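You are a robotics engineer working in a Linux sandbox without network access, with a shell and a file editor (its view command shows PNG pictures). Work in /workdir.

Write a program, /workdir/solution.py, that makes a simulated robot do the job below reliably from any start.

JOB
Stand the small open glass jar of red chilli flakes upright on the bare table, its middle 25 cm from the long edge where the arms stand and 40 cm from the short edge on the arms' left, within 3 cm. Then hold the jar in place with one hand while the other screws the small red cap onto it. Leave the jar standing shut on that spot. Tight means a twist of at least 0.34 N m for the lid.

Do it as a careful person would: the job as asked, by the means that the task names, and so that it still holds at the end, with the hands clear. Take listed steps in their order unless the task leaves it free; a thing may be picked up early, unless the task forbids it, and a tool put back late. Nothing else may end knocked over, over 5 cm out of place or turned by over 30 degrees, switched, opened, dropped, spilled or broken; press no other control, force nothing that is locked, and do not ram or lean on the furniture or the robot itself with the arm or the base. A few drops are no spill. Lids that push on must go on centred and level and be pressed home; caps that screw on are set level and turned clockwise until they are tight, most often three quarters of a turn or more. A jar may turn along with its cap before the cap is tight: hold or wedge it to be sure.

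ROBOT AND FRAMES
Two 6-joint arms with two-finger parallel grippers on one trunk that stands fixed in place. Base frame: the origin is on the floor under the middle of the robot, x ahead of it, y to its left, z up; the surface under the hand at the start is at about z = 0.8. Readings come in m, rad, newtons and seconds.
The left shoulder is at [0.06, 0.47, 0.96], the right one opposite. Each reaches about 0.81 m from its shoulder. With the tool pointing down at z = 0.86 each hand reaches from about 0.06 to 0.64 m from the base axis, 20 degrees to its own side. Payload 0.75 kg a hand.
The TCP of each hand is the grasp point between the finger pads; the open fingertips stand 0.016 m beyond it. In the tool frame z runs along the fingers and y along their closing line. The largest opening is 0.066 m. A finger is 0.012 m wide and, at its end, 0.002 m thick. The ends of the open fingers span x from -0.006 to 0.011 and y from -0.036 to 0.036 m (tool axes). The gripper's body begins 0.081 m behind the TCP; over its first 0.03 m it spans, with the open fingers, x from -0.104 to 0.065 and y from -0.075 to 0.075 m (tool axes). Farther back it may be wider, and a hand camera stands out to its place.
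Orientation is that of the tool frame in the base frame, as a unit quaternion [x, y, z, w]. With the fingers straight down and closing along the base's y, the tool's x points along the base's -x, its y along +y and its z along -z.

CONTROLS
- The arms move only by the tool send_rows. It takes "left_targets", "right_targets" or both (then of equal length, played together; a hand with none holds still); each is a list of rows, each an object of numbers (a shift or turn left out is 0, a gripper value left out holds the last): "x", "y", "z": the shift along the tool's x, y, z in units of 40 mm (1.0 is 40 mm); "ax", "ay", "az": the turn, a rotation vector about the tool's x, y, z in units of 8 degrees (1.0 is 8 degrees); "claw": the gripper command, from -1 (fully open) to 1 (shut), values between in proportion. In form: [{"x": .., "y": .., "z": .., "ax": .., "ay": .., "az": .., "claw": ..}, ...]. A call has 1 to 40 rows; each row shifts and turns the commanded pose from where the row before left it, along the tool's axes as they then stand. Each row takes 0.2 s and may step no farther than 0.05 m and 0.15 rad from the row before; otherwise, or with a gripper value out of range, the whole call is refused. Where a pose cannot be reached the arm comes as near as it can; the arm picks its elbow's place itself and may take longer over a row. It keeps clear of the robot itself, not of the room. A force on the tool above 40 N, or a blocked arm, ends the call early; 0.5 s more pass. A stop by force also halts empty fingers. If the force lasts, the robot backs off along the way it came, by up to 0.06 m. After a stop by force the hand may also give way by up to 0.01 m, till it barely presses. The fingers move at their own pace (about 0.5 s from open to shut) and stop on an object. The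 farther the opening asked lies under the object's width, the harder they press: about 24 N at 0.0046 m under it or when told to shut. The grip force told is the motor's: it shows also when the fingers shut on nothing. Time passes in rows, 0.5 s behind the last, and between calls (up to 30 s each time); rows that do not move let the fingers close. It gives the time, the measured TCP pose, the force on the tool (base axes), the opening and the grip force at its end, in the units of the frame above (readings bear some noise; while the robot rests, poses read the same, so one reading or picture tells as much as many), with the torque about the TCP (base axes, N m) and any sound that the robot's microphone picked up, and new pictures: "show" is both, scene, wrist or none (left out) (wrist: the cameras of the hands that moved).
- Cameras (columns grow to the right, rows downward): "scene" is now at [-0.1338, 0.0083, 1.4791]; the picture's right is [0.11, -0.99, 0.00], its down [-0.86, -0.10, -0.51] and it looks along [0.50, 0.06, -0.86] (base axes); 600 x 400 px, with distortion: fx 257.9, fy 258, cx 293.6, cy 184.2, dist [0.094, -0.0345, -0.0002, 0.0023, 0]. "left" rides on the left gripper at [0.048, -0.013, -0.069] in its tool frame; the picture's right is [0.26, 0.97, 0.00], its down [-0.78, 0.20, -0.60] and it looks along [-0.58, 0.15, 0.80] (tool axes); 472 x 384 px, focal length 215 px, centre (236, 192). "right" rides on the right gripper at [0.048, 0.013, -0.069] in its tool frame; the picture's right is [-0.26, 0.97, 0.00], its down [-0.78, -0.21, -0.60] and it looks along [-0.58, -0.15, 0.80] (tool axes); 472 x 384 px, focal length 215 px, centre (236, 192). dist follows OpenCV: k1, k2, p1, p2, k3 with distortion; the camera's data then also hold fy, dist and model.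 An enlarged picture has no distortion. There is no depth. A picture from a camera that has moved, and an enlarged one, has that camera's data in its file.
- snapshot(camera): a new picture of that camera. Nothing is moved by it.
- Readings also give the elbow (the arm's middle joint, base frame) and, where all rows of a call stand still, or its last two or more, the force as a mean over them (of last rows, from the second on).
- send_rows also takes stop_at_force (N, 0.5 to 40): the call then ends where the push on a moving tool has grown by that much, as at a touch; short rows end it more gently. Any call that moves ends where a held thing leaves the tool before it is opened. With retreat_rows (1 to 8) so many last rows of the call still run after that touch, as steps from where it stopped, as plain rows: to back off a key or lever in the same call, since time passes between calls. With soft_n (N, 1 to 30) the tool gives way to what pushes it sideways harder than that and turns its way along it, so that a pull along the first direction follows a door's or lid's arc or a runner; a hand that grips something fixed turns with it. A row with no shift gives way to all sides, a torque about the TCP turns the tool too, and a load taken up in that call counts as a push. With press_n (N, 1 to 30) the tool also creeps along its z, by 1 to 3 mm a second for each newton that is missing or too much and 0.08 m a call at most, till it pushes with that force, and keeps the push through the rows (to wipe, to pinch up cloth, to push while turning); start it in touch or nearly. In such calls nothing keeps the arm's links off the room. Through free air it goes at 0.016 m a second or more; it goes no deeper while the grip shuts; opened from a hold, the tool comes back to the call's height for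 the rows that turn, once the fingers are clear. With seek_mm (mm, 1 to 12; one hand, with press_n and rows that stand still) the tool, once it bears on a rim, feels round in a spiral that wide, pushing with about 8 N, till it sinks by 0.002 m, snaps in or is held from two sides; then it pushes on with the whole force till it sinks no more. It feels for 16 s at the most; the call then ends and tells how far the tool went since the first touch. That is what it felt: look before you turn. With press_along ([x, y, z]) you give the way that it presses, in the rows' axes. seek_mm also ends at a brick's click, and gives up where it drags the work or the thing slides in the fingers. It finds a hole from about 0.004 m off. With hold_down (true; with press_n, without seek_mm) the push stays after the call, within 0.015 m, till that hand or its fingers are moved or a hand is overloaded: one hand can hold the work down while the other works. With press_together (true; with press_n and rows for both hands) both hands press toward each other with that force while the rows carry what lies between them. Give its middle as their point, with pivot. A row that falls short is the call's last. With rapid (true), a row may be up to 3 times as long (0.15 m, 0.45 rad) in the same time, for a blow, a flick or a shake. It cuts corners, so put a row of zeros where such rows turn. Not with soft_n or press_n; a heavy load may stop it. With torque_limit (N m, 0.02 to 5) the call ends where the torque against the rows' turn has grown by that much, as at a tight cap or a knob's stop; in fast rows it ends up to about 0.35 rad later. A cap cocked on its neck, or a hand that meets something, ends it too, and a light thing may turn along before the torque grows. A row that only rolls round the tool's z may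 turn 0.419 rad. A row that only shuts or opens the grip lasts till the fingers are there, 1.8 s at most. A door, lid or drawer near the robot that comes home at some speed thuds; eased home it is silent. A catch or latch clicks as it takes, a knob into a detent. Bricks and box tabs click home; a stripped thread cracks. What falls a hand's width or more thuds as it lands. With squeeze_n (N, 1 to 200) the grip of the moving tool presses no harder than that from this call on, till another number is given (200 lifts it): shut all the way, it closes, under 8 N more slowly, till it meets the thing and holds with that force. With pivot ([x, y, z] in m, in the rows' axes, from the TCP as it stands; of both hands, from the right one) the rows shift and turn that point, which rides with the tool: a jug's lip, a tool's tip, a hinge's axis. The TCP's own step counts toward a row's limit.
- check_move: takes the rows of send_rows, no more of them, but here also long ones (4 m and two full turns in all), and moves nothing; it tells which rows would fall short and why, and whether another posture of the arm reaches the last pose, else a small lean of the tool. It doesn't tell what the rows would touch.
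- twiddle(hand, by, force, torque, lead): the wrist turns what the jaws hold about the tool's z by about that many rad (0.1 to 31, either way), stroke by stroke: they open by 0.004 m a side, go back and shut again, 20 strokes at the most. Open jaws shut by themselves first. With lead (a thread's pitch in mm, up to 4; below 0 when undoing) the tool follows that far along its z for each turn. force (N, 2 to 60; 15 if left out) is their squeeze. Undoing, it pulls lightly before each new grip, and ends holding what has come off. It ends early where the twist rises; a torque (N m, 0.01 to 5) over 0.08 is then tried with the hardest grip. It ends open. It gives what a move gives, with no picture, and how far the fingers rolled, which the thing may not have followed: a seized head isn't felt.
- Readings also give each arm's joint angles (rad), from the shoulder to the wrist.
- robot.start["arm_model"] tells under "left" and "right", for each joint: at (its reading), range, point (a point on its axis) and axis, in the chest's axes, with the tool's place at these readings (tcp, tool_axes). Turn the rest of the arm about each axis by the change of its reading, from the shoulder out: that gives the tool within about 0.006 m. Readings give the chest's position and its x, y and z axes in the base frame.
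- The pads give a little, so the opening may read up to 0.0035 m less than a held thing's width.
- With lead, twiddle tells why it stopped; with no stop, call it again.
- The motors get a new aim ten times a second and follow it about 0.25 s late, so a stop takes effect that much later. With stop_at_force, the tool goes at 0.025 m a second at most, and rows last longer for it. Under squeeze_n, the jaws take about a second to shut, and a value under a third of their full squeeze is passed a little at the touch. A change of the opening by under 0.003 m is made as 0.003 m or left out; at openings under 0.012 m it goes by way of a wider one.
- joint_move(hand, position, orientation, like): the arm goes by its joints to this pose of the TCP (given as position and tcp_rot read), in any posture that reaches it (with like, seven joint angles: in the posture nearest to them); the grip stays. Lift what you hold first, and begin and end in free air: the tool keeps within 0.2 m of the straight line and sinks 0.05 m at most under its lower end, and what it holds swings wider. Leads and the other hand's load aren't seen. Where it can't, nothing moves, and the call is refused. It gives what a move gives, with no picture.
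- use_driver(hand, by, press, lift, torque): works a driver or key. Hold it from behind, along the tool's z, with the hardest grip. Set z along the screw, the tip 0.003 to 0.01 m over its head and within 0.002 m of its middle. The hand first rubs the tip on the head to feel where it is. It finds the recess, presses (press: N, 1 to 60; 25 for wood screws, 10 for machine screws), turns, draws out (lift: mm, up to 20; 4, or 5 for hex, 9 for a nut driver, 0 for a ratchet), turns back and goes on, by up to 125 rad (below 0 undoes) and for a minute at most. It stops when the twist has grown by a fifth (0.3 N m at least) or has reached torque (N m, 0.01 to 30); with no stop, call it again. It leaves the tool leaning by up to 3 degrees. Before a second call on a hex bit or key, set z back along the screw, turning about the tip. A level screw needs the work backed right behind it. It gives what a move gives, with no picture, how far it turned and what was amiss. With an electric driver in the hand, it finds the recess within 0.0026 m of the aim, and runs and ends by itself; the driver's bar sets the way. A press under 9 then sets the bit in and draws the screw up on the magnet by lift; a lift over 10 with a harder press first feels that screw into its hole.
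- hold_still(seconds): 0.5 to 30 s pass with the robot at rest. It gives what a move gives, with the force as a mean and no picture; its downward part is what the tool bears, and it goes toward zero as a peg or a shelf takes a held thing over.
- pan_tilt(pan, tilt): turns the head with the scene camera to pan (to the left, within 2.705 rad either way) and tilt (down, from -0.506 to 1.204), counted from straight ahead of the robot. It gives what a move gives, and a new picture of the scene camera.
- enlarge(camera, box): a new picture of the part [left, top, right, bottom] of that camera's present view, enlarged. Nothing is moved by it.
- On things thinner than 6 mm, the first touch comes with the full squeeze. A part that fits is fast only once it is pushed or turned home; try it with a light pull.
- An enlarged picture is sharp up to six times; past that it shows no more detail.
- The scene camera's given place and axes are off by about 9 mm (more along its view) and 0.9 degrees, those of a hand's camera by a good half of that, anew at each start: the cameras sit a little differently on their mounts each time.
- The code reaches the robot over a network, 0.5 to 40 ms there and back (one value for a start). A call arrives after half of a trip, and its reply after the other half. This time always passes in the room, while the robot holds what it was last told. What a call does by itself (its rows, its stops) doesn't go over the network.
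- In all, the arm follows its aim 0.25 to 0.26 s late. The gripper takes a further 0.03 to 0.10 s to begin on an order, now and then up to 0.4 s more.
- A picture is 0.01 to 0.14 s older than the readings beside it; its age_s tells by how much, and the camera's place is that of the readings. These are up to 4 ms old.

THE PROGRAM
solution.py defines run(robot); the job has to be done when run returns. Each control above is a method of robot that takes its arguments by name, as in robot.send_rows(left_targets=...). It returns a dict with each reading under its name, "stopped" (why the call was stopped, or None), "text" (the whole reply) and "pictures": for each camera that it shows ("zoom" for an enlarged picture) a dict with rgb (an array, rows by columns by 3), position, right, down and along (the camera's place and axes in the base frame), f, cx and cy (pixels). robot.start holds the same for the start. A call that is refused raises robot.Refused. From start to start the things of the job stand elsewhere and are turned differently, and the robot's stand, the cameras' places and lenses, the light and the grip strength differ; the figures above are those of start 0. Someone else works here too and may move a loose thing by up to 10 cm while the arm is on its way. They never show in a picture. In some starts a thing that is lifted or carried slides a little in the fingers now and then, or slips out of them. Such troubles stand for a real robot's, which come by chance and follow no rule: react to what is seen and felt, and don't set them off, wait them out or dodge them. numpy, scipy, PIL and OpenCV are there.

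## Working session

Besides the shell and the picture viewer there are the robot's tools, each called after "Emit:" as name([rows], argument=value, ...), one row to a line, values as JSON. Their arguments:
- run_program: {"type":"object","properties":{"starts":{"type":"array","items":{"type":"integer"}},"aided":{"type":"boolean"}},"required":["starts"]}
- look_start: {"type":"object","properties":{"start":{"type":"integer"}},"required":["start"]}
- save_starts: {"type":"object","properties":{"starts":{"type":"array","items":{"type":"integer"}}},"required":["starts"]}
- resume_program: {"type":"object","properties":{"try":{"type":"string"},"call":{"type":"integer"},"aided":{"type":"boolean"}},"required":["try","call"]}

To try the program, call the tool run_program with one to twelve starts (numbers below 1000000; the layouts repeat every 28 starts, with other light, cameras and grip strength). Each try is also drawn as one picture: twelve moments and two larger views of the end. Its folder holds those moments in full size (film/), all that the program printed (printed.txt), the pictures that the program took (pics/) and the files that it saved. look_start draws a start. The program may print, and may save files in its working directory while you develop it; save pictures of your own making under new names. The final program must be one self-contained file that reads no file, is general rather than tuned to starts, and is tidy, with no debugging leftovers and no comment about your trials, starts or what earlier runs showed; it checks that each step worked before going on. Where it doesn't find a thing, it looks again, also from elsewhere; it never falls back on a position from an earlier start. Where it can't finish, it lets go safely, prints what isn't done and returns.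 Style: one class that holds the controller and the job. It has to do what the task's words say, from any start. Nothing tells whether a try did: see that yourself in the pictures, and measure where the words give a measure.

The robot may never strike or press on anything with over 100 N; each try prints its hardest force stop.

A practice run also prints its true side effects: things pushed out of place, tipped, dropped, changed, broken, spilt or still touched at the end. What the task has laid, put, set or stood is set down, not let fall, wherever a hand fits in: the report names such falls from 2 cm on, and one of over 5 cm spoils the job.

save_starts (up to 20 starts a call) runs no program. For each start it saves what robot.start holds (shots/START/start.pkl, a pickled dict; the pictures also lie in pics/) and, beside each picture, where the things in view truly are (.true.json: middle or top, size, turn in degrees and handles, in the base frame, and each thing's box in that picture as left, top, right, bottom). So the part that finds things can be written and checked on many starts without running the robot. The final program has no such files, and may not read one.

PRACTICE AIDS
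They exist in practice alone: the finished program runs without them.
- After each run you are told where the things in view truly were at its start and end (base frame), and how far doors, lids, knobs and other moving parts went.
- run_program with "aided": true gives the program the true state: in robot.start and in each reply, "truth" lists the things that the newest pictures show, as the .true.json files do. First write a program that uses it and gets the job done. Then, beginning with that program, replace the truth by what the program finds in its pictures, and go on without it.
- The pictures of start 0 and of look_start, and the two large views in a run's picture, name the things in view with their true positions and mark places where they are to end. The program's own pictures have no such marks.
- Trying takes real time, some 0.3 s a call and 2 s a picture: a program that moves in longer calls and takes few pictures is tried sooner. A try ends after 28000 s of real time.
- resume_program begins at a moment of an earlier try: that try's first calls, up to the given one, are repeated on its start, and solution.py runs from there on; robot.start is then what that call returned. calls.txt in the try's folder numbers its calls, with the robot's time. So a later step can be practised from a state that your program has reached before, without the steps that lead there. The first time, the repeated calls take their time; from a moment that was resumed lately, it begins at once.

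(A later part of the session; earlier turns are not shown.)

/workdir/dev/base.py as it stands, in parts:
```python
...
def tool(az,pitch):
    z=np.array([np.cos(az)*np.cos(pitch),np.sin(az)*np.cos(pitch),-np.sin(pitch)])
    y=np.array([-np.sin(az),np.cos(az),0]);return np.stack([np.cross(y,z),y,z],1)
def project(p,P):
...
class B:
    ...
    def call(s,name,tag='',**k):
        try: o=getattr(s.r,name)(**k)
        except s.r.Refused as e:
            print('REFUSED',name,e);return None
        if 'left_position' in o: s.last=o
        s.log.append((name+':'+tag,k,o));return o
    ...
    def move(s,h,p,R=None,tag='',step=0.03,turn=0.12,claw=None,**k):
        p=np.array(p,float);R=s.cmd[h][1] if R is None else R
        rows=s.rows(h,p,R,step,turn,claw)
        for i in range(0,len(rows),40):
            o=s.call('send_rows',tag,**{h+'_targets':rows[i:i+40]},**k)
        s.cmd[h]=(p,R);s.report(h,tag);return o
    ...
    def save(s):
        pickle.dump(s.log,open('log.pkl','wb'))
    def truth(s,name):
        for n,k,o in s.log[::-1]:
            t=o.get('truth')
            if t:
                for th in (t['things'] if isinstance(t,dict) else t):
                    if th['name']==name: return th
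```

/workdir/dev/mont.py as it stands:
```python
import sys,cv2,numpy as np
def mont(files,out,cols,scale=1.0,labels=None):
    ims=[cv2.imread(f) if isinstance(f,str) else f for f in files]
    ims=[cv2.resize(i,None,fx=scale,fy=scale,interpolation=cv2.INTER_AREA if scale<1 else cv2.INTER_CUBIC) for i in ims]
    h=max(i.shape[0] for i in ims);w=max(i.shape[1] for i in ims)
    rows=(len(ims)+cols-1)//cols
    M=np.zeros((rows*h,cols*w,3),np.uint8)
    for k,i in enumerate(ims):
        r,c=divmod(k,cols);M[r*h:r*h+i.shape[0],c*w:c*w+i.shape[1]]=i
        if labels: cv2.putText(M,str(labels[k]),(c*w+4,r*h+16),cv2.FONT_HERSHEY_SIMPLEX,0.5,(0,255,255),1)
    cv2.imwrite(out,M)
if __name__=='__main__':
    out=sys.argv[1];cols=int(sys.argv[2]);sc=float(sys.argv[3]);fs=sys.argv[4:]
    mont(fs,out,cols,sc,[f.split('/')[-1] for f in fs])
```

View /workdir/dev/m.png

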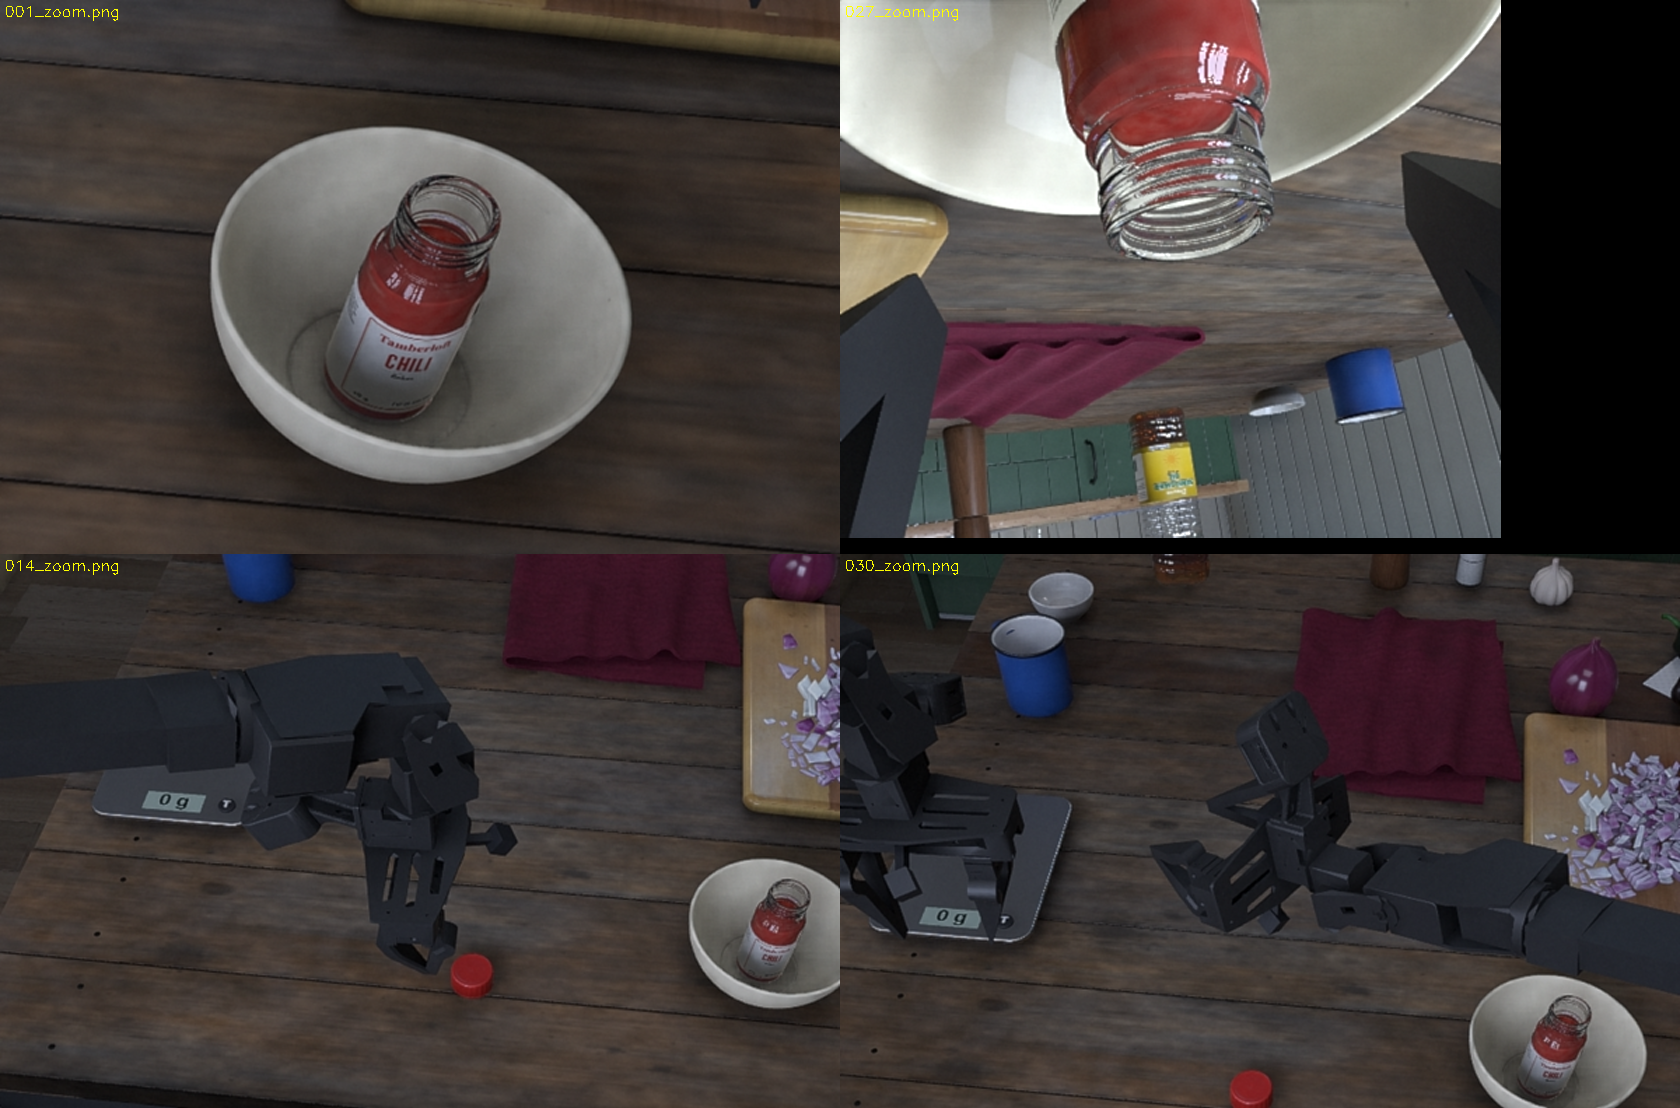

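```bash
cd /workdir && cat dev/base.py > solution.py; cat >> solution.py <<'E'
def run(robot):
    b=B(robot)
    try:
        D=tool(0,np.pi/2)
        jar=np.array(b.truth('spice jar')['centre']);lid=np.array(b.truth('lid')['centre'])
        goal=lid+[0.11,0.06,-0.009]
        b.move('left',[0.36,0.30,1.12],D,'park')
        b.move('left',[0.36,0.62,1.12],D,'park')
        b.move('right',[0.36,-0.62,1.12],D,'park')
        o=b.call('pan_tilt',pan=0.15,tilt=0.87)
        sc=o['pictures']['scene']
        for P in ([0.42,0.42,0.8],[0.42,0.08,0.8],[0.42,-0.25,0.8]):
            u,v=project(sc,P)
            b.call('enlarge','map',camera='scene',box=[int(u-75),int(v-60),int(u+75),int(v+60)])
        b.move('left',[0.36,0.30,1.12],D,'l')
        b.move('left',lid+[0,0,0.15],D,'lid15',show='wrist')
        b.move('left',lid+[0,0,0.04],D,'lid4',show='wrist')
        b.move('left',lid+[0,0,0.08],D,'lid8',show='wrist')
        b.move('left',lid+[0,0,0.08],tool(-0.9,np.pi/2),'lid8r',show='wrist')
        b.move('left',goal+[0,0,0.14],tool(-0.9,np.pi/2),'g',show='wrist')
        for a in (0,0.8,1.6,2.3,1.6,0.8,0,-0.9,-1.7,-2.5):
            b.move('left',goal+[0,0,0.14],tool(a,np.pi/2),'g%.1f'%a,show='wrist',turn=0.14)
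        b.move('left',goal+[0,0,0.14],tool(-0.9,np.pi/2),'g')
        b.move('left',[0.36,0.35,1.05],D,'park')
        b.move('right',[0.36,-0.3,1.08],D,'r',show='wrist')
        az=np.arctan2(jar[1]+0.47,jar[0]-0.06)
        b.move('right',jar+[0,0,0.12],tool(az,np.pi/2),'rtop',show='wrist')
        for pit in (70,50,40):
            R=tool(az,np.radians(pit))
            b.move('right',jar+[0,0,0.04]-0.08*R[:,2],R,'r%d'%pit,show='wrist')
        az=np.arctan2(goal[1]+0.47,goal[0]-0.06)
        b.move('right',jar+[0,0,0.17],tool(az,np.radians(40)),'rup')
        b.move('right',goal+[0,0,0.17],tool(az,np.radians(35)),'rg',show='wrist')
        b.move('right',goal+[0,0,0.09],tool(az,np.radians(35)),'rg',show='both')
        b.move('right',goal+[0,0,0.07],tool(az,np.radians(20)),'rg',show='wrist')
    finally:
        b.save()
E
```

```text
(no output)
```

Emit:
run_program(starts=[0,1,4,9], aided=true)

```text
start 0: the program ran to its end; ended at 59 s after 34 calls; force stops 0; side effects: none; picture: runs/004_start0/film.png
truly, at the start (base frame, m): spice jar middle [0.39, -0.19, 0.858], turned -90.0 degrees; plank table top [0.77, -0.39, 0.8], turned -90.0 degrees; lid middle [0.35, 0.07, 0.809], turned -90.0 degrees; cereal bowl middle [0.39, -0.19, 0.834], turned -90.0 degrees; onion piece middle [0.64, -0.282, 0.82], turned 49.0 degrees; onion piece middle [0.646, -0.308, 0.822], turned -90.0 degrees; onion piece middle [0.658, -0.259, 0.82], turned 47.0 degrees; onion piece middle [0.659, -0.277, 0.82], turned -90.0 degrees; onion piece middle [0.681, -0.256, 0.82], turned -149.0 degrees; onion piece middle [0.663, -0.381, 0.822], turned -90.0 degrees
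truly, at the end (base frame, m): spice jar middle [0.39, -0.19, 0.858], turned -90.0 degrees; lid middle [0.35, 0.07, 0.809], turned -90.0 degrees; kitchen scale tare button middle [0.524, 0.34, 0.819], slid to -0.0 (shut 0.0, open 0.002); kitchen scale middle [0.61, 0.395, 0.809], turned -90.0 degrees; cereal bowl middle [0.39, -0.19, 0.834], turned -90.0 degrees; onion piece middle [0.647, -0.235, 0.819], turned 33.0 degrees; onion piece middle [0.661, -0.232, 0.819], turned 95.0 degrees; onion piece middle [0.634, -0.248, 0.82], turned -65.0 degrees; onion piece middle [0.676, -0.228, 0.819], turned 100.0 degrees; onion piece middle [0.65, -0.243, 0.819], turned -123.0 degrees; onion piece middle [0.625, -0.261, 0.821], turned -74.0 degrees; onion piece middle [0.688, -0.227, 0.819], turned 138.0 degrees; onion piece middle [0.637, -0.255, 0.819], turned -124.0 degrees; onion piece middle [0.669, -0.239, 0.82], turned -38.0 degrees; onion piece middle [0.621, -0.264, 0.821], turned -74.0 degrees; onion piece middle [0.686, -0.24, 0.82], turned -33.0 degrees
truly, parts that move: kitchen scale tare button slides from 0 (shut) to 2 (open) mm: -0 at the start, -0 to -0 on the way, -0 at the end
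.46 0.13 0.94] dp mm [-0.6 -0.3  3.1] dR [-0.32 -0.    0.43] F [-12.3, 10.3, -3.0] T [-0.05, -0.15, 0.02] gap 0.066 0.1 None
g0.8 left t 31.2 cmd [0.46 0.13 0.94] dp mm [-0.5 -0.6  3.3] dR [-0.51  0.03  0.06] F [-16.3, 12.9, -4.3] T [-0.12, -0.3, 0.01] gap 0.066 0.0 None
g0.0 left t 32.9 cmd [0.46 0.13 0.94] dp mm [-0.5 -0.8  3.3] dR [-0.57  0.11  0.23] F [-12.7, 9.4, -4.1] T [-0.15, -0.3, -0.02] gap 0.066 0.1 None
g-0.9 left t 34.9 cmd [0.46 0.13 0.94] dp mm [-0.4  0.5  3.2] dR [-0.26 -0.    0.13] F [-16.2, 13.8, -4.7] T [-0.25, -0.26, 0.03] gap 0.066 0.0 None
g-1.7 left t 36.7 cmd [0.46 0.13 0.94] dp mm [-0.3  0.5  3. ] dR [-0.24  0.1   0.43] F [-14.8, 13.5, -3.7] T [-0.16, -0.23, 0.02] gap 0.066 0.1 None
g-2.5 left t 38.4 cmd [0.46 0.13 0.94] dp mm [ 0.4 -0.4  2.8] dR [-0.43 -0.14  0.44] F [-8.8, 6.6, -1.9] T [-0.12, -0.15, 0.02] gap 0.066 0.1 None
g left t 41.8 cmd [0.46 0.13 0.94] dp mm [ 0.  -0.2  2.7] dR [-0.36  0.05 -0.39] F [-6.9, 5.5, -1.3] T [0.04, -0.11, -0.03] gap 0.066 0.1 None
park left t 44.1 cmd [0.36 0.35 1.05] dp mm [ 2.6 -2.2 -2.6] dR [-0.46  0.46 -0.46] F [14.6, -5.7, 3.8] T [-0.06, -0.37, -0.03] gap 0.066 0.0 None
r right t 46.9 cmd [ 0.36 -0.3   1.08] dp mm [-3.2 -4.6 -0.1] dR [0.23 0.11 0.  ] F [-11.6, -7.2, -7.6] T [-0.11, 0.35, 0.07] gap 0.066 0.0 None
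rtop right t 48.6 cmd [ 0.39  -0.19   0.978] dp mm [ 0.4 -3.5  3.4] dR [-0.27  0.39 -0.54] F [-12.9, -10.9, -4.3] T [-0.17, 0.27, -0.01] gap 0.066 0.0 None
r70 right t 49.7 cmd [ 0.3691 -0.2077  0.9732] dp mm [ 2.5  1.2 -5.1] dR [-0.91  0.92 -0.16] F [12.9, 8.5, 1.6] T [-0.09, 0.19, 0.0] gap 0.066 0.0 None
r50 right t 50.9 cmd [ 0.3508 -0.2233  0.9593] dp mm [ 1.6  1.  -3.2] dR [-0.88  0.65 -0.35] F [11.0, 8.7, -0.3] T [-0.06, 0.19, -0.05] gap 0.066 0.0 None
r40 right t 52.1 cmd [ 0.3433 -0.2296  0.9494] dp mm [ 1.3  0.2 -1.8] dR [-0.45  0.47 -0.15] F [10.5, 7.6, -1.1] T [-0.27, 0.26, 0.02] gap 0.066 0.2 None
rup right t 53.7 cmd [ 0.39  -0.19   1.028] dp mm [-4.6 -1.3  0.3] dR [ 0.12 -0.05 -0.34] F [-11.5, -5.4, -4.4] T [0.12, -0.14, -0.22] gap 0.066 0.0 None
rg right t 56.6 cmd [0.46 0.13 0.97] dp mm [ 1.3 -3.7 -1.4] dR [-0.57  0.17 -0.16] F [-16.1, -24.5, -2.9] T [0.27, -0.17, 0.0] gap 0.066 0.0 None
rg right t 57.8 cmd [0.46 0.13 0.89] dp mm [ 3.7 -1.2  6.7] dR [-0.08 -0.09 -0.29] F [4.5, 6.4, 5.0] T [-0.28, 0.17, 0.0] gap 0.066 0.1 None
rg right t 58.9 cmd [0.46 0.13 0.87] dp mm [ 4.1 -0.4  6.3] dR [-0.12 -0.43 -0.35] F [4.1, 6.6, 3.8] T [-0.22, 0.17, -0.03] gap 0.066 0.1 None

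start 1: the program ran to its end; ended at 58 s after 34 calls; force stops 0; side effects: none; picture: runs/004_start1/film.png
truly, at the start (base frame, m): spice jar middle [0.39, -0.162, 0.858], turned -90.0 degrees; cereal bowl middle [0.39, -0.162, 0.834], turned -90.0 degrees; lid middle [0.35, 0.07, 0.809], turned -90.0 degrees; onion piece middle [0.64, -0.282, 0.82], turned 49.0 degrees; kitchen scale tare button middle [0.524, 0.34, 0.819], slid to -0.0 (shut 0.0, open 0.002); onion piece middle [0.646, -0.308, 0.822], turned -90.0 degrees; onion piece middle [0.658, -0.259, 0.82], turned 47.0 degrees; onion piece middle [0.659, -0.277, 0.82], turned -90.0 degrees; onion piece middle [0.665, -0.338, 0.83], turned -87.0 degrees; onion piece middle [0.66, -0.342, 0.822], turned -90.0 degrees; onion piece middle [0.681, -0.256, 0.82], turned -149.0 degrees; onion piece middle [0.663, -0.381, 0.822], turned -90.0 degrees; onion piece middle [0.706, -0.249, 0.821], turned -90.0 degrees; onion piece middle [0.69, -0.361, 0.832], turned -91.0 degrees; onion piece middle [0.715, -0.267, 0.83], turned -86.0 degrees; onion piece middle [0.709, -0.326, 0.836], turned -92.0 degrees
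truly, at the end (base frame, m): spice jar middle [0.39, -0.162, 0.858], turned -90.0 degrees; lid middle [0.35, 0.07, 0.809], turned -90.0 degrees; kitchen scale tare button middle [0.524, 0.34, 0.819], slid to -0.0 (shut 0.0, open 0.002); kitchen scale middle [0.61, 0.395, 0.809], turned -90.0 degrees; cereal bowl middle [0.39, -0.162, 0.834], turned -90.0 degrees; onion piece middle [0.647, -0.235, 0.819], turned 33.0 degrees; onion piece middle [0.661, -0.232, 0.819], turned 95.0 degrees; onion piece middle [0.634, -0.248, 0.82], turned -65.0 degrees; onion piece middle [0.65, -0.243, 0.819], turned -123.0 degrees; onion piece middle [0.625, -0.261, 0.821], turned -74.0 degrees; onion piece middle [0.637, -0.255, 0.819], turned -124.0 degrees
truly, parts that move: kitchen scale tare button slides from 0 (shut) to 2 (open) mm: -0 at the start, -0 to -0 on the way, -0 at the end
eft t 29.3 cmd [0.46 0.13 0.94] dp mm [-0.1 -0.2  0.7] dR [-0.24  0.08  0.6 ] F [-0.1, 1.1, 2.4] T [0.21, 0.22, -0.02] gap 0.066 0.1 None
g0.8 left t 31.1 cmd [0.46 0.13 0.94] dp mm [ 0.3 -0.5  2.2] dR [-0.36 -0.03  0.58] F [-12.3, 10.8, -2.8] T [-0.32, -0.22, 0.02] gap 0.066 0.1 None
g0.0 left t 32.8 cmd [0.46 0.13 0.94] dp mm [ 0.4 -0.6  2.6] dR [-0.34 -0.11  0.46] F [-9.0, 7.8, -2.6] T [-0.18, -0.05, 0.04] gap 0.066 0.0 None
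g-0.9 left t 34.7 cmd [0.46 0.13 0.94] dp mm [ 0.4 -0.2  1.6] dR [-0.26 -0.    0.54] F [6.9, -3.7, 4.0] T [0.04, 0.12, 0.0] gap 0.066 0.0 None
g-1.7 left t 36.5 cmd [0.46 0.13 0.94] dp mm [-0.4 -0.3 -0. ] dR [-0.23  0.26  0.18] F [-3.2, 0.9, -0.1] T [0.04, 0.1, 0.03] gap 0.066 0.0 None
g-2.5 left t 38.2 cmd [0.46 0.13 0.94] dp mm [-0.3 -0.3  0.4] dR [-0.29  0.15  0.54] F [6.0, -5.6, 3.2] T [0.16, 0.28, 0.04] gap 0.066 0.1 None
g left t 41.5 cmd [0.46 0.13 0.94] dp mm [-0.2 -0.2  1. ] dR [-0.31  0.15 -0.39] F [-2.9, 3.2, -0.6] T [0.04, 0.08, -0.02] gap 0.066 0.0 None
park left t 43.9 cmd [0.36 0.35 1.05] dp mm [ 3.2 -2.7 -3.6] dR [-0.34  0.57 -0.8 ] F [12.7, -4.8, 2.5] T [-0.07, -0.42, -0.01] gap 0.066 0.1 None
r right t 46.6 cmd [ 0.36 -0.3   1.08] dp mm [-3.9 -2.   1.5] dR [0.34 0.34 0.11] F [-10.6, -6.9, -6.4] T [-0.12, 0.39, 0.04] gap 0.066 0.2 None
rtop right t 48.5 cmd [ 0.39  -0.162  0.978] dp mm [-1.4 -3.4  2.2] dR [-0.13  0.32 -0.46] F [-11.0, -11.6, -2.9] T [-0.25, 0.32, -0.03] gap 0.066 0.1 None
r70 right t 49.6 cmd [ 0.37   -0.1807  0.9732] dp mm [ 1.  -0.  -7.6] dR [-0.99  1.07 -0.13] F [12.7, 10.9, 1.7] T [-0.12, 0.27, 0.02] gap 0.066 0.0 None
r50 right t 50.8 cmd [ 0.3524 -0.1971  0.9593] dp mm [ 2.2 -0.4 -4.5] dR [-0.93  0.81  0.1 ] F [10.9, 9.0, -1.6] T [-0.16, 0.22, -0.04] gap 0.066 0.0 None
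r40 right t 51.7 cmd [ 0.3452 -0.2038  0.9494] dp mm [ 1.5  1.5 -3.9] dR [-0.97  0.84  0.19] F [9.2, 8.9, -2.0] T [-0.14, 0.31, -0.04] gap 0.066 0.1 None
rup right t 53.4 cmd [ 0.39  -0.162  1.028] dp mm [-1.9 -1.3  3.2] dR [ 0.07 -0.36  0.15] F [-11.8, -5.5, -2.5] T [0.04, -0.35, -0.18] gap 0.066 0.0 None
rg right t 56.1 cmd [0.46 0.13 0.97] dp mm [ 1.6 -5.5 -1. ] dR [-0.4   0.08 -0.09] F [-15.3, -22.7, -3.2] T [0.24, -0.26, -0.01] gap 0.066 0.0 None
rg right t 57.4 cmd [0.46 0.13 0.89] dp mm [ 2.5 -1.3  5.1] dR [ 0.01 -0.16  0.16] F [3.3, 4.7, 4.9] T [-0.35, 0.3, 0.01] gap 0.066 0.0 None
rg right t 58.5 cmd [0.46 0.13 0.87] dp mm [ 1.6 -0.1  5.7] dR [-0.08 -0.38  0.01] F [4.2, 3.0, 4.2] T [-0.29, 0.1, 0.06] gap 0.066 0.1 None

start 4: the program ran to its end; ended at 56 s after 34 calls; force stops 0; side effects: prep bowl is still touched; picture: runs/004_start4/film.png
truly, at the start (base frame, m): spice jar middle [0.44, -0.261, 0.858], turned -90.0 degrees; lid middle [0.4, 0.07, 0.809], turned -90.0 degrees; cereal bowl middle [0.44, -0.261, 0.834], turned -90.0 degrees; onion piece middle [0.68, -0.286, 0.82], turned -145.0 degrees; onion piece middle [0.69, -0.281, 0.82], turned 49.0 degrees; onion piece middle [0.696, -0.308, 0.822], turned -90.0 degrees; onion piece middle [0.698, -0.304, 0.822], turned -90.0 degrees; onion piece middle [0.703, -0.3, 0.822], turned -90.0 degrees; onion piece middle [0.708, -0.297, 0.822], turned -90.0 degrees; onion piece middle [0.71, -0.277, 0.82], turned -90.0 degrees; onion piece middle [0.708, -0.259, 0.82], turned 47.0 degrees; onion piece middle [0.713, -0.381, 0.822], turned -90.0 degrees; onion piece middle [0.731, -0.313, 0.83], turned -89.0 degrees; onion piece middle [0.74, -0.361, 0.832], turned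 -91.0 degrees; onion piece middle [0.731, -0.255, 0.82], turned -149.0 degrees; onion piece middle [0.759, -0.326, 0.836], turned -92.0 degrees
truly, at the end (base frame, m): spice jar middle [0.439, -0.261, 0.859], turned -94.0 degrees; cereal bowl middle [0.44, -0.262, 0.835], turned -94.0 degrees; onion piece middle [0.671, -0.264, 0.821], turned -74.0 degrees; onion piece middle [0.675, -0.26, 0.821], turned -74.0 degrees; onion piece middle [0.68, -0.286, 0.82], turned -145.0 degrees; onion piece middle [0.682, -0.269, 0.82], turned 155.0 degrees; onion piece middle [0.684, -0.248, 0.82], turned -65.0 degrees; onion piece middle [0.687, -0.255, 0.819], turned -124.0 degrees; onion piece middle [0.69, -0.281, 0.82], turned 49.0 degrees; onion piece middle [0.696, -0.263, 0.819], turned -131.0 degrees; onion piece middle [0.696, -0.308, 0.822], turned -90.0 degrees; onion piece middle [0.697, -0.234, 0.819], turned 33.0 degrees; onion piece middle [0.698, -0.304, 0.822], turned -90.0 degrees; onion piece middle [0.7, -0.243, 0.819], turned -123.0 degrees; onion piece middle [0.703, -0.313, 0.829], turned -89.0 degrees; onion piece middle [0.703, -0.3, 0.822], turned -90.0 degrees
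truly, parts that move: kitchen scale tare button slides from 0 (shut) to 2 (open) mm: -0 at the start, -0 to -0 on the way, -0 at the end
3] dR [-0.17  0.81  0.6 ] F [-23.6, 18.3, -8.3] T [-0.22, -0.25, 0.01] gap 0.0659 0.0 None
g0.8 left t 30.6 cmd [0.51 0.13 0.94] dp mm [ 0.5 -0.7 -2.1] dR [-0.28  0.38  0.47] F [13.2, -9.8, 5.5] T [0.16, 0.1, 0.07] gap 0.0659 0.1 None
g0.0 left t 32.3 cmd [0.51 0.13 0.94] dp mm [-0.7 -0.6 -2.6] dR [-0.23  0.69  0.46] F [-14.6, 10.8, -3.9] T [-0.15, -0.28, 0.06] gap 0.0659 0.1 None
g-0.9 left t 34.3 cmd [0.51 0.13 0.94] dp mm [-0.1 -1.1  0.1] dR [-0.47  0.61  0.23] F [9.2, -6.3, 5.0] T [0.19, 0.19, 0.05] gap 0.0659 0.0 None
g-1.7 left t 36.0 cmd [0.51 0.13 0.94] dp mm [-0.3 -0.7  1.5] dR [-0.28  0.67  0.43] F [-27.3, 19.7, -6.6] T [-0.23, -0.21, 0.0] gap 0.0659 0.0 None
g-2.5 left t 37.8 cmd [0.51 0.13 0.94] dp mm [ 0.1  0.3 -1.7] dR [-0.07  0.58  0.58] F [-9.8, 7.0, -1.1] T [0.05, 0.22, 0.02] gap 0.0659 0.0 None
g left t 41.2 cmd [0.51 0.13 0.94] dp mm [ 0.  -0.9 -3.3] dR [-0.32  0.66 -0.23] F [14.7, -11.3, 5.1] T [0.13, 0.23, -0.02] gap 0.0659 0.1 None
park left t 43.7 cmd [0.36 0.35 1.05] dp mm [ 3.5 -1.7 -4.6] dR [-0.8   0.46 -0.46] F [13.8, -5.9, 4.4] T [-0.13, -0.29, -0.02] gap 0.0659 0.1 None
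r right t 46.5 cmd [ 0.36 -0.3   1.08] dp mm [-3.2 -4.   1.5] dR [-0.    0.46  0.11] F [-12.5, -7.2, -7.7] T [-0.11, 0.36, 0.03] gap 0.0659 0.0 None
rtop right t 48.0 cmd [ 0.44  -0.261  0.978] dp mm [-4.2 -1.9  1.8] dR [-0.17  0.19 -0.1 ] F [-15.4, -8.2, -3.7] T [-0.24, 0.26, 0.01] gap 0.0659 0.0 None
r70 right t 49.1 cmd [ 0.416  -0.2742  0.9732] dp mm [ 1.   0.6 -5. ] dR [-0.49  0.99 -0.17] F [13.8, 6.6, 1.7] T [-0.03, 0.26, 0.0] gap 0.0659 0.1 None
r50 right t 50.5 cmd [ 0.3949 -0.2858  0.9593] dp mm [ 0.7  0.5 -3.5] dR [-0.57  0.52  0.12] F [12.3, 7.7, -0.5] T [-0.24, 0.29, 0.03] gap 0.0659 0.0 None
r40 right t 51.6 cmd [ 0.3863 -0.2905  0.9494] dp mm [ 0.1  1.2 -1.8] dR [-0.39  0.74  0.09] F [12.1, 6.4, 0.1] T [-0.15, 0.39, -0.09] gap 0.0659 0.0 None
rup right t 52.3 cmd [ 0.44  -0.261  1.028] dp mm [-52.9 -29.1 -80.6] dR [ -0.42   0.41 -24.22] F [7.6, 2.9, -4.1] T [0.08, -0.02, -0.03] gap 0.0659 0.1 None
rg right t 53.3 cmd [0.51 0.13 0.97] dp mm [-120.2 -414.5  -20.2] dR [ -3.36   4.05 -23.93] F [-11.8, -6.6, 0.4] T [-0.15, 0.35, -0.05] gap 0.0659 0.1 None
rg right t 54.6 cmd [0.51 0.13 0.89] dp mm [-119.4 -412.4  -11.9] dR [ -2.58   3.29 -23.89] F [3.9, 1.1, 8.7] T [-0.13, 0.3, 0.08] gap 0.0659 0.0 None
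rg right t 55.7 cmd [0.51 0.13 0.87] dp mm [-116.8 -407.1    0.3] dR [  0.06   1.95 -23.33] F [-4.6, 0.3, 24.0] T [0.44, 0.43, 0.2] gap 0.0659 0.1 None

start 9: the program ran to its end; ended at 55 s after 34 calls; force stops 0; side effects: none; picture: runs/004_start9/film.png
truly, at the start (base frame, m): spice jar middle [0.39, -0.268, 0.858], turned -90.0 degrees; plank table top [0.77, -0.44, 0.8], turned -90.0 degrees; lid middle [0.35, 0.02, 0.809], turned -90.0 degrees; cereal bowl middle [0.39, -0.268, 0.834], turned -90.0 degrees; kitchen scale tare button middle [0.524, 0.29, 0.819], slid to -0.0 (shut 0.0, open 0.002); onion piece middle [0.64, -0.331, 0.82], turned 49.0 degrees; onion piece middle [0.646, -0.358, 0.822], turned -90.0 degrees; onion piece middle [0.66, -0.327, 0.82], turned -90.0 degrees; onion piece middle [0.658, -0.309, 0.82], turned 47.0 degrees
truly, at the end (base frame, m): spice jar middle [0.39, -0.268, 0.858], turned -90.0 degrees; cereal bowl middle [0.39, -0.268, 0.834], turned -90.0 degrees; onion piece middle [0.621, -0.314, 0.821], turned -74.0 degrees; onion piece middle [0.625, -0.31, 0.821], turned -74.0 degrees; onion piece middle [0.632, -0.319, 0.82], turned 155.0 degrees; onion piece middle [0.63, -0.336, 0.82], turned -145.0 degrees; onion piece middle [0.64, -0.331, 0.82], turned 49.0 degrees; lid middle [0.35, 0.02, 0.809], turned -90.0 degrees; onion piece middle [0.646, -0.358, 0.822], turned -90.0 degrees; onion piece middle [0.648, -0.354, 0.822], turned -90.0 degrees; onion piece middle [0.658, -0.309, 0.82], turned 47.0 degrees; onion piece middle [0.653, -0.35, 0.822], turned -90.0 degrees; onion piece middle [0.66, -0.327, 0.82], turned -90.0 degrees; kitchen scale middle [0.61, 0.345, 0.809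], turned -90.0 degrees; onion piece middle [0.657, -0.373, 0.827], turned -90.0 degrees; onion piece middle [0.663, -0.344, 0.822], turned -90.0 degrees
truly, parts that move: kitchen scale tare button slides from 0 (shut) to 2 (open) mm: -0 at the start, -0 to -0 on the way, -0 at the end
8 0.94] dp mm [ 0.4 -1.1  2.5] dR [-0.49 -0.01  0.6 ] F [7.5, -7.7, 4.7] T [0.2, 0.26, 0.03] gap 0.066 0.0 None
g0.8 left t 30.8 cmd [0.46 0.08 0.94] dp mm [ 0.4 -0.6  3.2] dR [-0.36 -0.03  0.58] F [8.2, -9.5, 4.7] T [0.23, 0.2, 0.03] gap 0.066 0.0 None
g0.0 left t 32.6 cmd [0.46 0.08 0.94] dp mm [ 0.1 -0.4  4.2] dR [-0.46  0.    0.46] F [-16.5, 15.6, -5.5] T [-0.12, -0.27, 0.02] gap 0.066 0.1 None
g-0.9 left t 34.5 cmd [0.46 0.08 0.94] dp mm [ 0.2 -0.9  2.7] dR [-0.51 -0.01  0.23] F [7.3, -7.6, 4.8] T [0.2, 0.3, 0.02] gap 0.066 0.0 None
g-1.7 left t 36.3 cmd [0.46 0.08 0.94] dp mm [ 0.5 -0.1  1.8] dR [-0.16  0.01  0.43] F [-14.1, 13.9, -3.6] T [-0.17, -0.24, 0.05] gap 0.066 0.0 None
g-2.5 left t 38.1 cmd [0.46 0.08 0.94] dp mm [ 0.6 -0.4  0.2] dR [-0.25  0.04  0.33] F [10.8, -10.6, 5.7] T [0.21, 0.26, 0.04] gap 0.066 0.0 None
g left t 41.4 cmd [0.46 0.08 0.94] dp mm [ 0.7 -0.5  3.4] dR [-0.31 -0.11 -0.54] F [-6.3, 6.2, -1.1] T [-0.06, -0.15, 0.0] gap 0.066 0.0 None
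park left t 44.1 cmd [0.36 0.35 1.05] dp mm [ 3.  -3.4 -3.6] dR [-0.57  0.57 -0.57] F [12.4, -5.3, 2.8] T [-0.03, -0.25, -0.01] gap 0.066 0.2 None
r right t 46.9 cmd [ 0.36 -0.3   1.08] dp mm [-3.1 -2.9  0.6] dR [0.   0.23 0.  ] F [-10.4, -6.2, -7.2] T [-0.14, 0.49, 0.04] gap 0.066 0.1 None
rtop right t 48.5 cmd [ 0.39  -0.268  0.978] dp mm [ 1.6 -0.4  6. ] dR [ 0.2  -0.3  -0.37] F [2.3, 0.8, 7.2] T [-0.23, 0.41, -0.06] gap 0.066 0.0 None
r70 right t 49.7 cmd [ 0.3667 -0.2823  0.9732] dp mm [ 1.5  0.5 -4. ] dR [-0.73  0.91 -0.1 ] F [11.9, 6.5, 2.4] T [-0.11, 0.35, 0.01] gap 0.066 0.1 None
r50 right t 50.8 cmd [ 0.3461 -0.2948  0.9593] dp mm [ 1.4  1.  -2.7] dR [-0.63  0.84  0.13] F [10.6, 4.9, 0.2] T [-0.1, 0.3, 0.0] gap 0.066 0.1 None
r40 right t 51.7 cmd [ 0.3377 -0.3     0.9494] dp mm [ 0.6  2.  -1.1] dR [-0.42  0.7   0.33] F [11.1, 6.3, -0.6] T [-0.12, 0.37, -0.01] gap 0.066 0.0 None
rup right t 52.5 cmd [ 0.39  -0.268  1.028] dp mm [-51.9 -30.1 -79.7] dR [ -0.8    0.31 -21.7 ] F [5.7, 2.8, -9.2] T [0.12, -0.34, 0.03] gap 0.066 0.1 None
rg right t 53.6 cmd [0.46 0.08 0.97] dp mm [-108.6 -362.2  -21.4] dR [ -3.13   4.08 -21.43] F [-8.6, -6.6, 2.0] T [-0.21, 0.47, -0.03] gap 0.066 0.1 None
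rg right t 54.4 cmd [0.46 0.08 0.89] dp mm [-107.7 -361.5   58.3] dR [ -3.1    3.8  -21.48] F [-6.1, -4.6, 4.3] T [-0.25, 0.43, -0.04] gap 0.066 0.0 None
rg right t 55.1 cmd [0.46 0.08 0.87] dp mm [-107.6 -361.3   78.3] dR [-13.49  14.76 -21.14] F [-5.6, -3.7, 4.8] T [-0.23, 0.42, -0.05] gap 0.066 0.0 None
```

```bash
cd /workdir && python3 -c "
import pickle
for s in (4,9):
  L=pickle.load(open(f'runs/004_start{s}/log.pkl','rb'))
  for n,k,o in L[-5:-2]:
    t=o['text'].split('\n')
    print(s,n,len(k.get('right_targets',[])),o['stopped'],[x for x in t if not x.startswith(('left_','chest','head','right_w','right_to','right_f','right_g','right_e','truth'))])
print(o.keys())
" | cut -c1-900
```

```text
4 send_rows:r40 2 None ['time: 51.6', 'right_position: [0.3864, -0.2893, 0.9476]', 'right_tcp_rot: [-0.227, 0.881, 0.104, 0.403]', 'right_joint angles: [0.506, -0.236, 0.0, 2.482, -0.005, 0.038, 0.007]', "right joints allow a turn about the tool's z of: [4.014, -4.014]"]
4 send_rows:rup 4 None ['time: 52.3', 'right_position: [0.3871, -0.2901, 0.9474]', 'right_tcp_rot: [-0.227, 0.88, 0.104, 0.405]', 'right_joint angles: [0.504, -0.236, 0.0, 2.484, -0.016, 0.031, 0.014]', "right hand out of reach, approached as far as the arm can: row 1 (row 1: the arm can't take that pose from this posture; short by 0.024 m and 0.105 rad)", "right joints allow a turn about the tool's z of: [3.84, -3.491]"]
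4 send_rows:rg 14 None ['time: 53.3', 'right_position: [0.3898, -0.2845, 0.9498]', 'right_tcp_rot: [-0.228, 0.878, 0.107, 0.407]', 'right_joint angles: [0.513, -0.223, 0.0, 2.468, 0.003, 0.031, -0.002]', "right hand out of reach, approached as far as the arm can: row 1 (row 1: the arm can't take that pose from this posture; short by 0.018 m and 0.0 rad)", "right joints allow a turn about the tool's z of: [4.189, -4.887]"]
9 send_rows:r40 2 None ['time: 51.7', 'right_position: [0.3383, -0.298, 0.9483]', 'right_tcp_rot: [-0.249, 0.874, 0.114, 0.4]', 'right_joint angles: [0.553, -0.407, 0.0, 2.621, 0.023, 0.07, -0.026]', "right joints allow a turn about the tool's z of: [3.316, -3.491]"]
9 send_rows:rup 4 None ['time: 52.5', 'right_position: [0.3381, -0.2981, 0.9483]', 'right_tcp_rot: [-0.254, 0.873, 0.113, 0.401]', 'right_joint angles: [0.552, -0.407, 0.0, 2.623, 0.07, 0.066, -0.082]', "right hand out of reach, approached as far as the arm can: row 1 (row 1: the arm can't take that pose from this posture; short by 0.021 m and 0.087 rad)", "right joints allow a turn about the tool's z of: [3.491, -2.967]"]
9 send_rows:rg 12 None ['time: 53.6', 'right_position: [0.3514, -0.2822, 0.9486]', 'right_tcp_rot: [-0.252, 0.871, 0.122, 0.404]', 'right_joint angles: [0.572, -0.333, 0.0, 2.571, -0.005, 0.033, 0.014]', "right hand out of reach, approached as far as the arm can: row 1 (row 1: the arm can't take that pose from this posture; short by 0.006 m and 0.0 rad)", "right joints allow a turn about the tool's z of: [2.793, -4.363]"]
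dict_keys(['stopped', 'text', 'time', 'left_position', 'left_tcp_rot', 'left_wrist_force', 'left_torque', 'left_finger_gap', 'left_grasp_force', 'left_joint angles', 'left_elbow', 'right_position', 'right_tcp_rot', 'right_wrist_force', 'right_torque', 'right_finger_gap', 'right_grasp_force', 'right_joint angles', 'right_elbow', 'right hand out of reach, approached as far as the arm can', "right joints allow a turn about the tool's z of", 'chest position', 'chest axes', 'head pan, tilt', 'truth', 'pictures'])
```

```bash
cd /workdir && P=runs/004_start1/pics; ls $P/*zoom.png $P/*scene.png; python3 dev/mont.py dev/m.png 2 1.0 $(ls $P/*zoom.png) $P/004_scene.png
```

```text
runs/004_start1/pics/000_scene.png
runs/004_start1/pics/005_scene.png
runs/004_start1/pics/006_zoom.png
runs/004_start1/pics/007_zoom.png
runs/004_start1/pics/008_zoom.png
runs/004_start1/pics/042_scene.png[ WARN:0@0.087] global loadsave.cpp:275 findDecoder imread_('runs/004_start1/pics/004_scene.png'): can't open/read file: check file path/integrity
Traceback (most recent call last):
  File "/workdir/dev/mont.py", line 14, in <module>
    mont(fs,out,cols,sc,[f.split('/')[-1] for f in fs])
    ~~~~^^^^^^^^^^^^^^^^^^^^^^^^^^^^^^^^^^^^^^^^^^^^^^^
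  File "/workdir/dev/mont.py", line 4, in mont
    ims=[cv2.resize(i,None,fx=scale,fy=scale,interpolation=cv2.INTER_AREA if scale<1 else cv2.INTER_CUBIC) for i in ims]
         ~~~~~~~~~~^^^^^^^^^^^^^^^^^^^^^^^^^^^^^^^^^^^^^^^^^^^^^^^^^^^^^^^^^^^^^^^^^^^^^^^^^^^^^^^^^^^^^^^
cv2.error: OpenCV(4.12.0) /io/opencv/modules/imgproc/src/resize.cpp:4208: error: (-215:Assertion failed) !ssize.empty() in function 'resize'
```

View /workdir/dev/m.png

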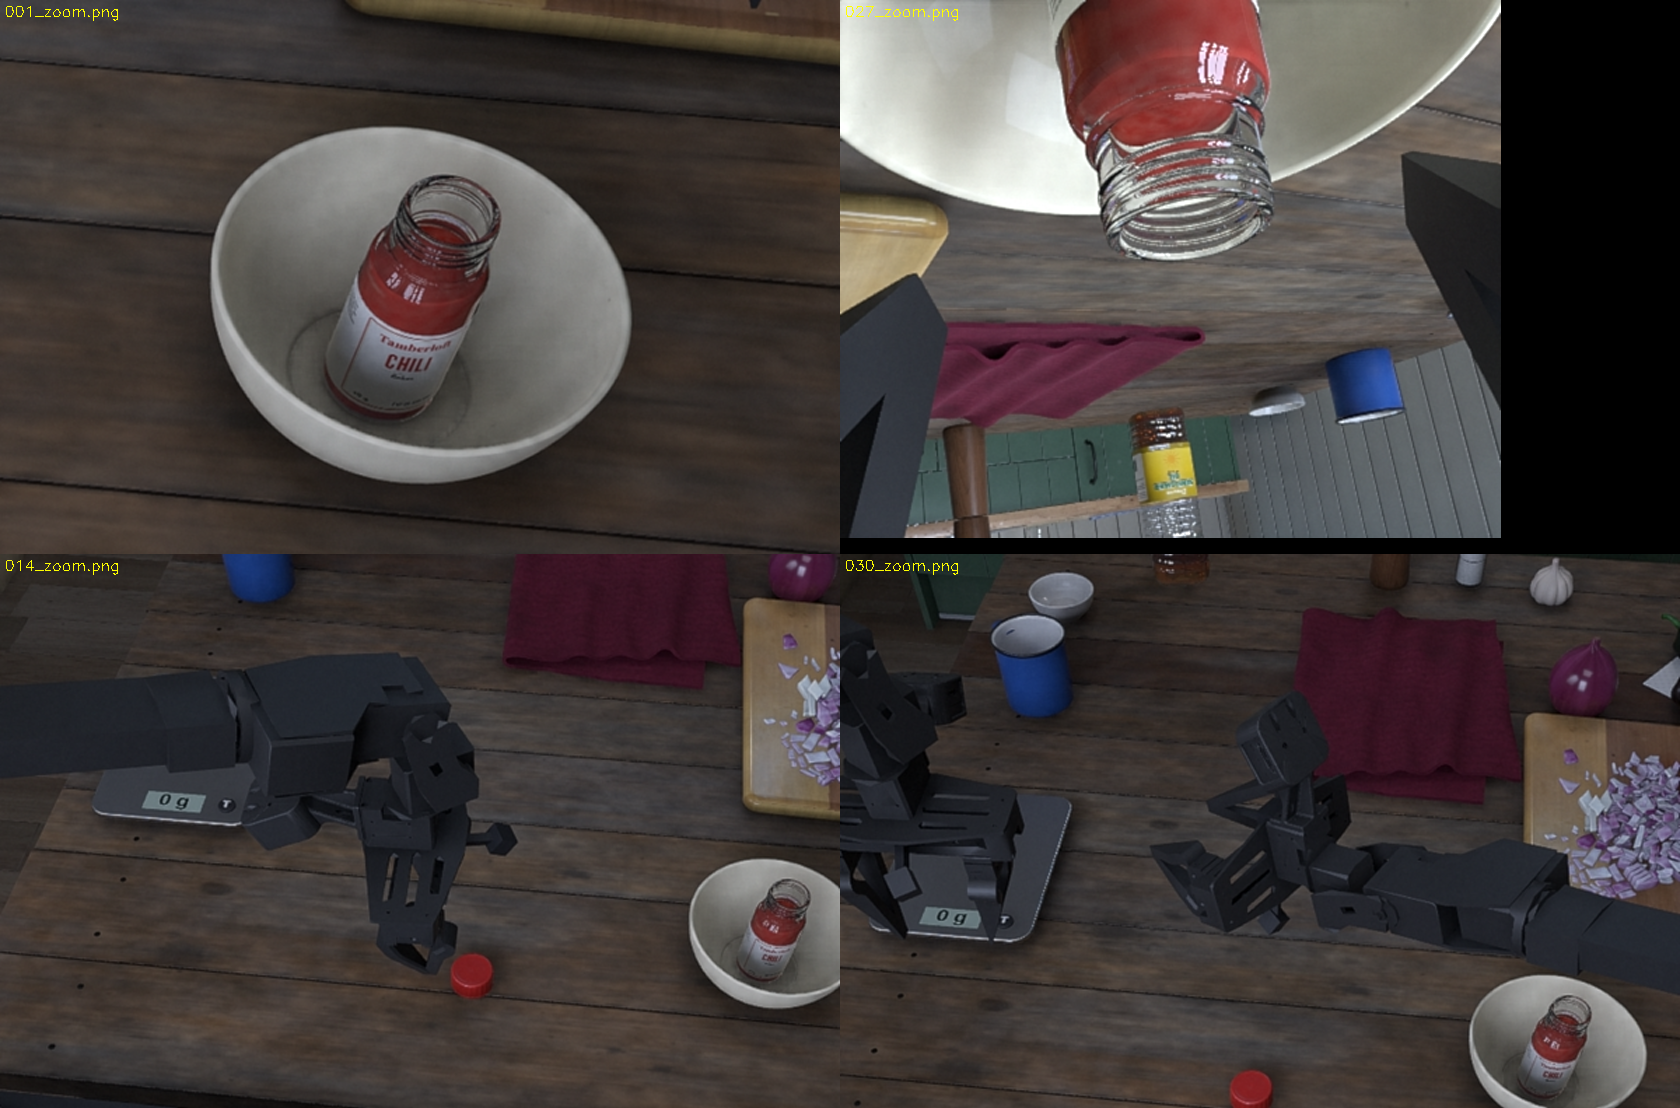

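```bash
cd /workdir && cat > dev/loc0.py <<'E'
import pickle,sys,numpy as np,cv2
sys.path.insert(0,'dev')
from base import *
from mont import mont
RES=0.001;X0,X1,Y0,Y1=0.15,0.75,-0.5,0.62
xs=np.arange(X1,X0,-RES);ys=np.arange(Y1,Y0,-RES)
X,Y=np.meshgrid(xs,ys,indexing='ij');G=np.stack([X,Y,np.full_like(X,0.8)],-1)
def warp(p,G=G):
    uv=project(p,G).astype(np.float32)
    ok=((G-p['position'])@p['along']>0.02)&(uv[...,0]>1)&(uv[...,1]>1)&(uv[...,0]<p['rgb'].shape[1]-2)&(uv[...,1]<p['rgb'].shape[0]-2)
    return cv2.remap(p['rgb'],uv[...,0],uv[...,1],cv2.INTER_LINEAR)*ok[...,None].astype(np.uint8),ok
if __name__=='__main__':
    L=pickle.load(open(sys.argv[1]+'/log.pkl','rb'))
    M=np.zeros(G.shape,np.uint8)
    for n,k,o in L:
        if n=='enlarge:map':
            im,ok=warp(o['pictures']['zoom']);M[ok]=im[ok];print(o['pictures']['zoom']['rgb'].shape,o['pictures']['zoom']['f'])
    ims=[M[...,::-1]]
    for n,k,o in L:
        if n in('send_rows:lid8',):
            ims.append(warp(o['pictures']['left'])[0][...,::-1])
    mont([np.clip(i*1.6,0,255).astype(np.uint8) for i in ims],'dev/m.png',1)
E
python3 dev/loc0.py runs/004_start1
```

```text
(396, 600, 3) 1007.9
(396, 600, 3) 1007.9
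(396, 600, 3) 1012.2
```

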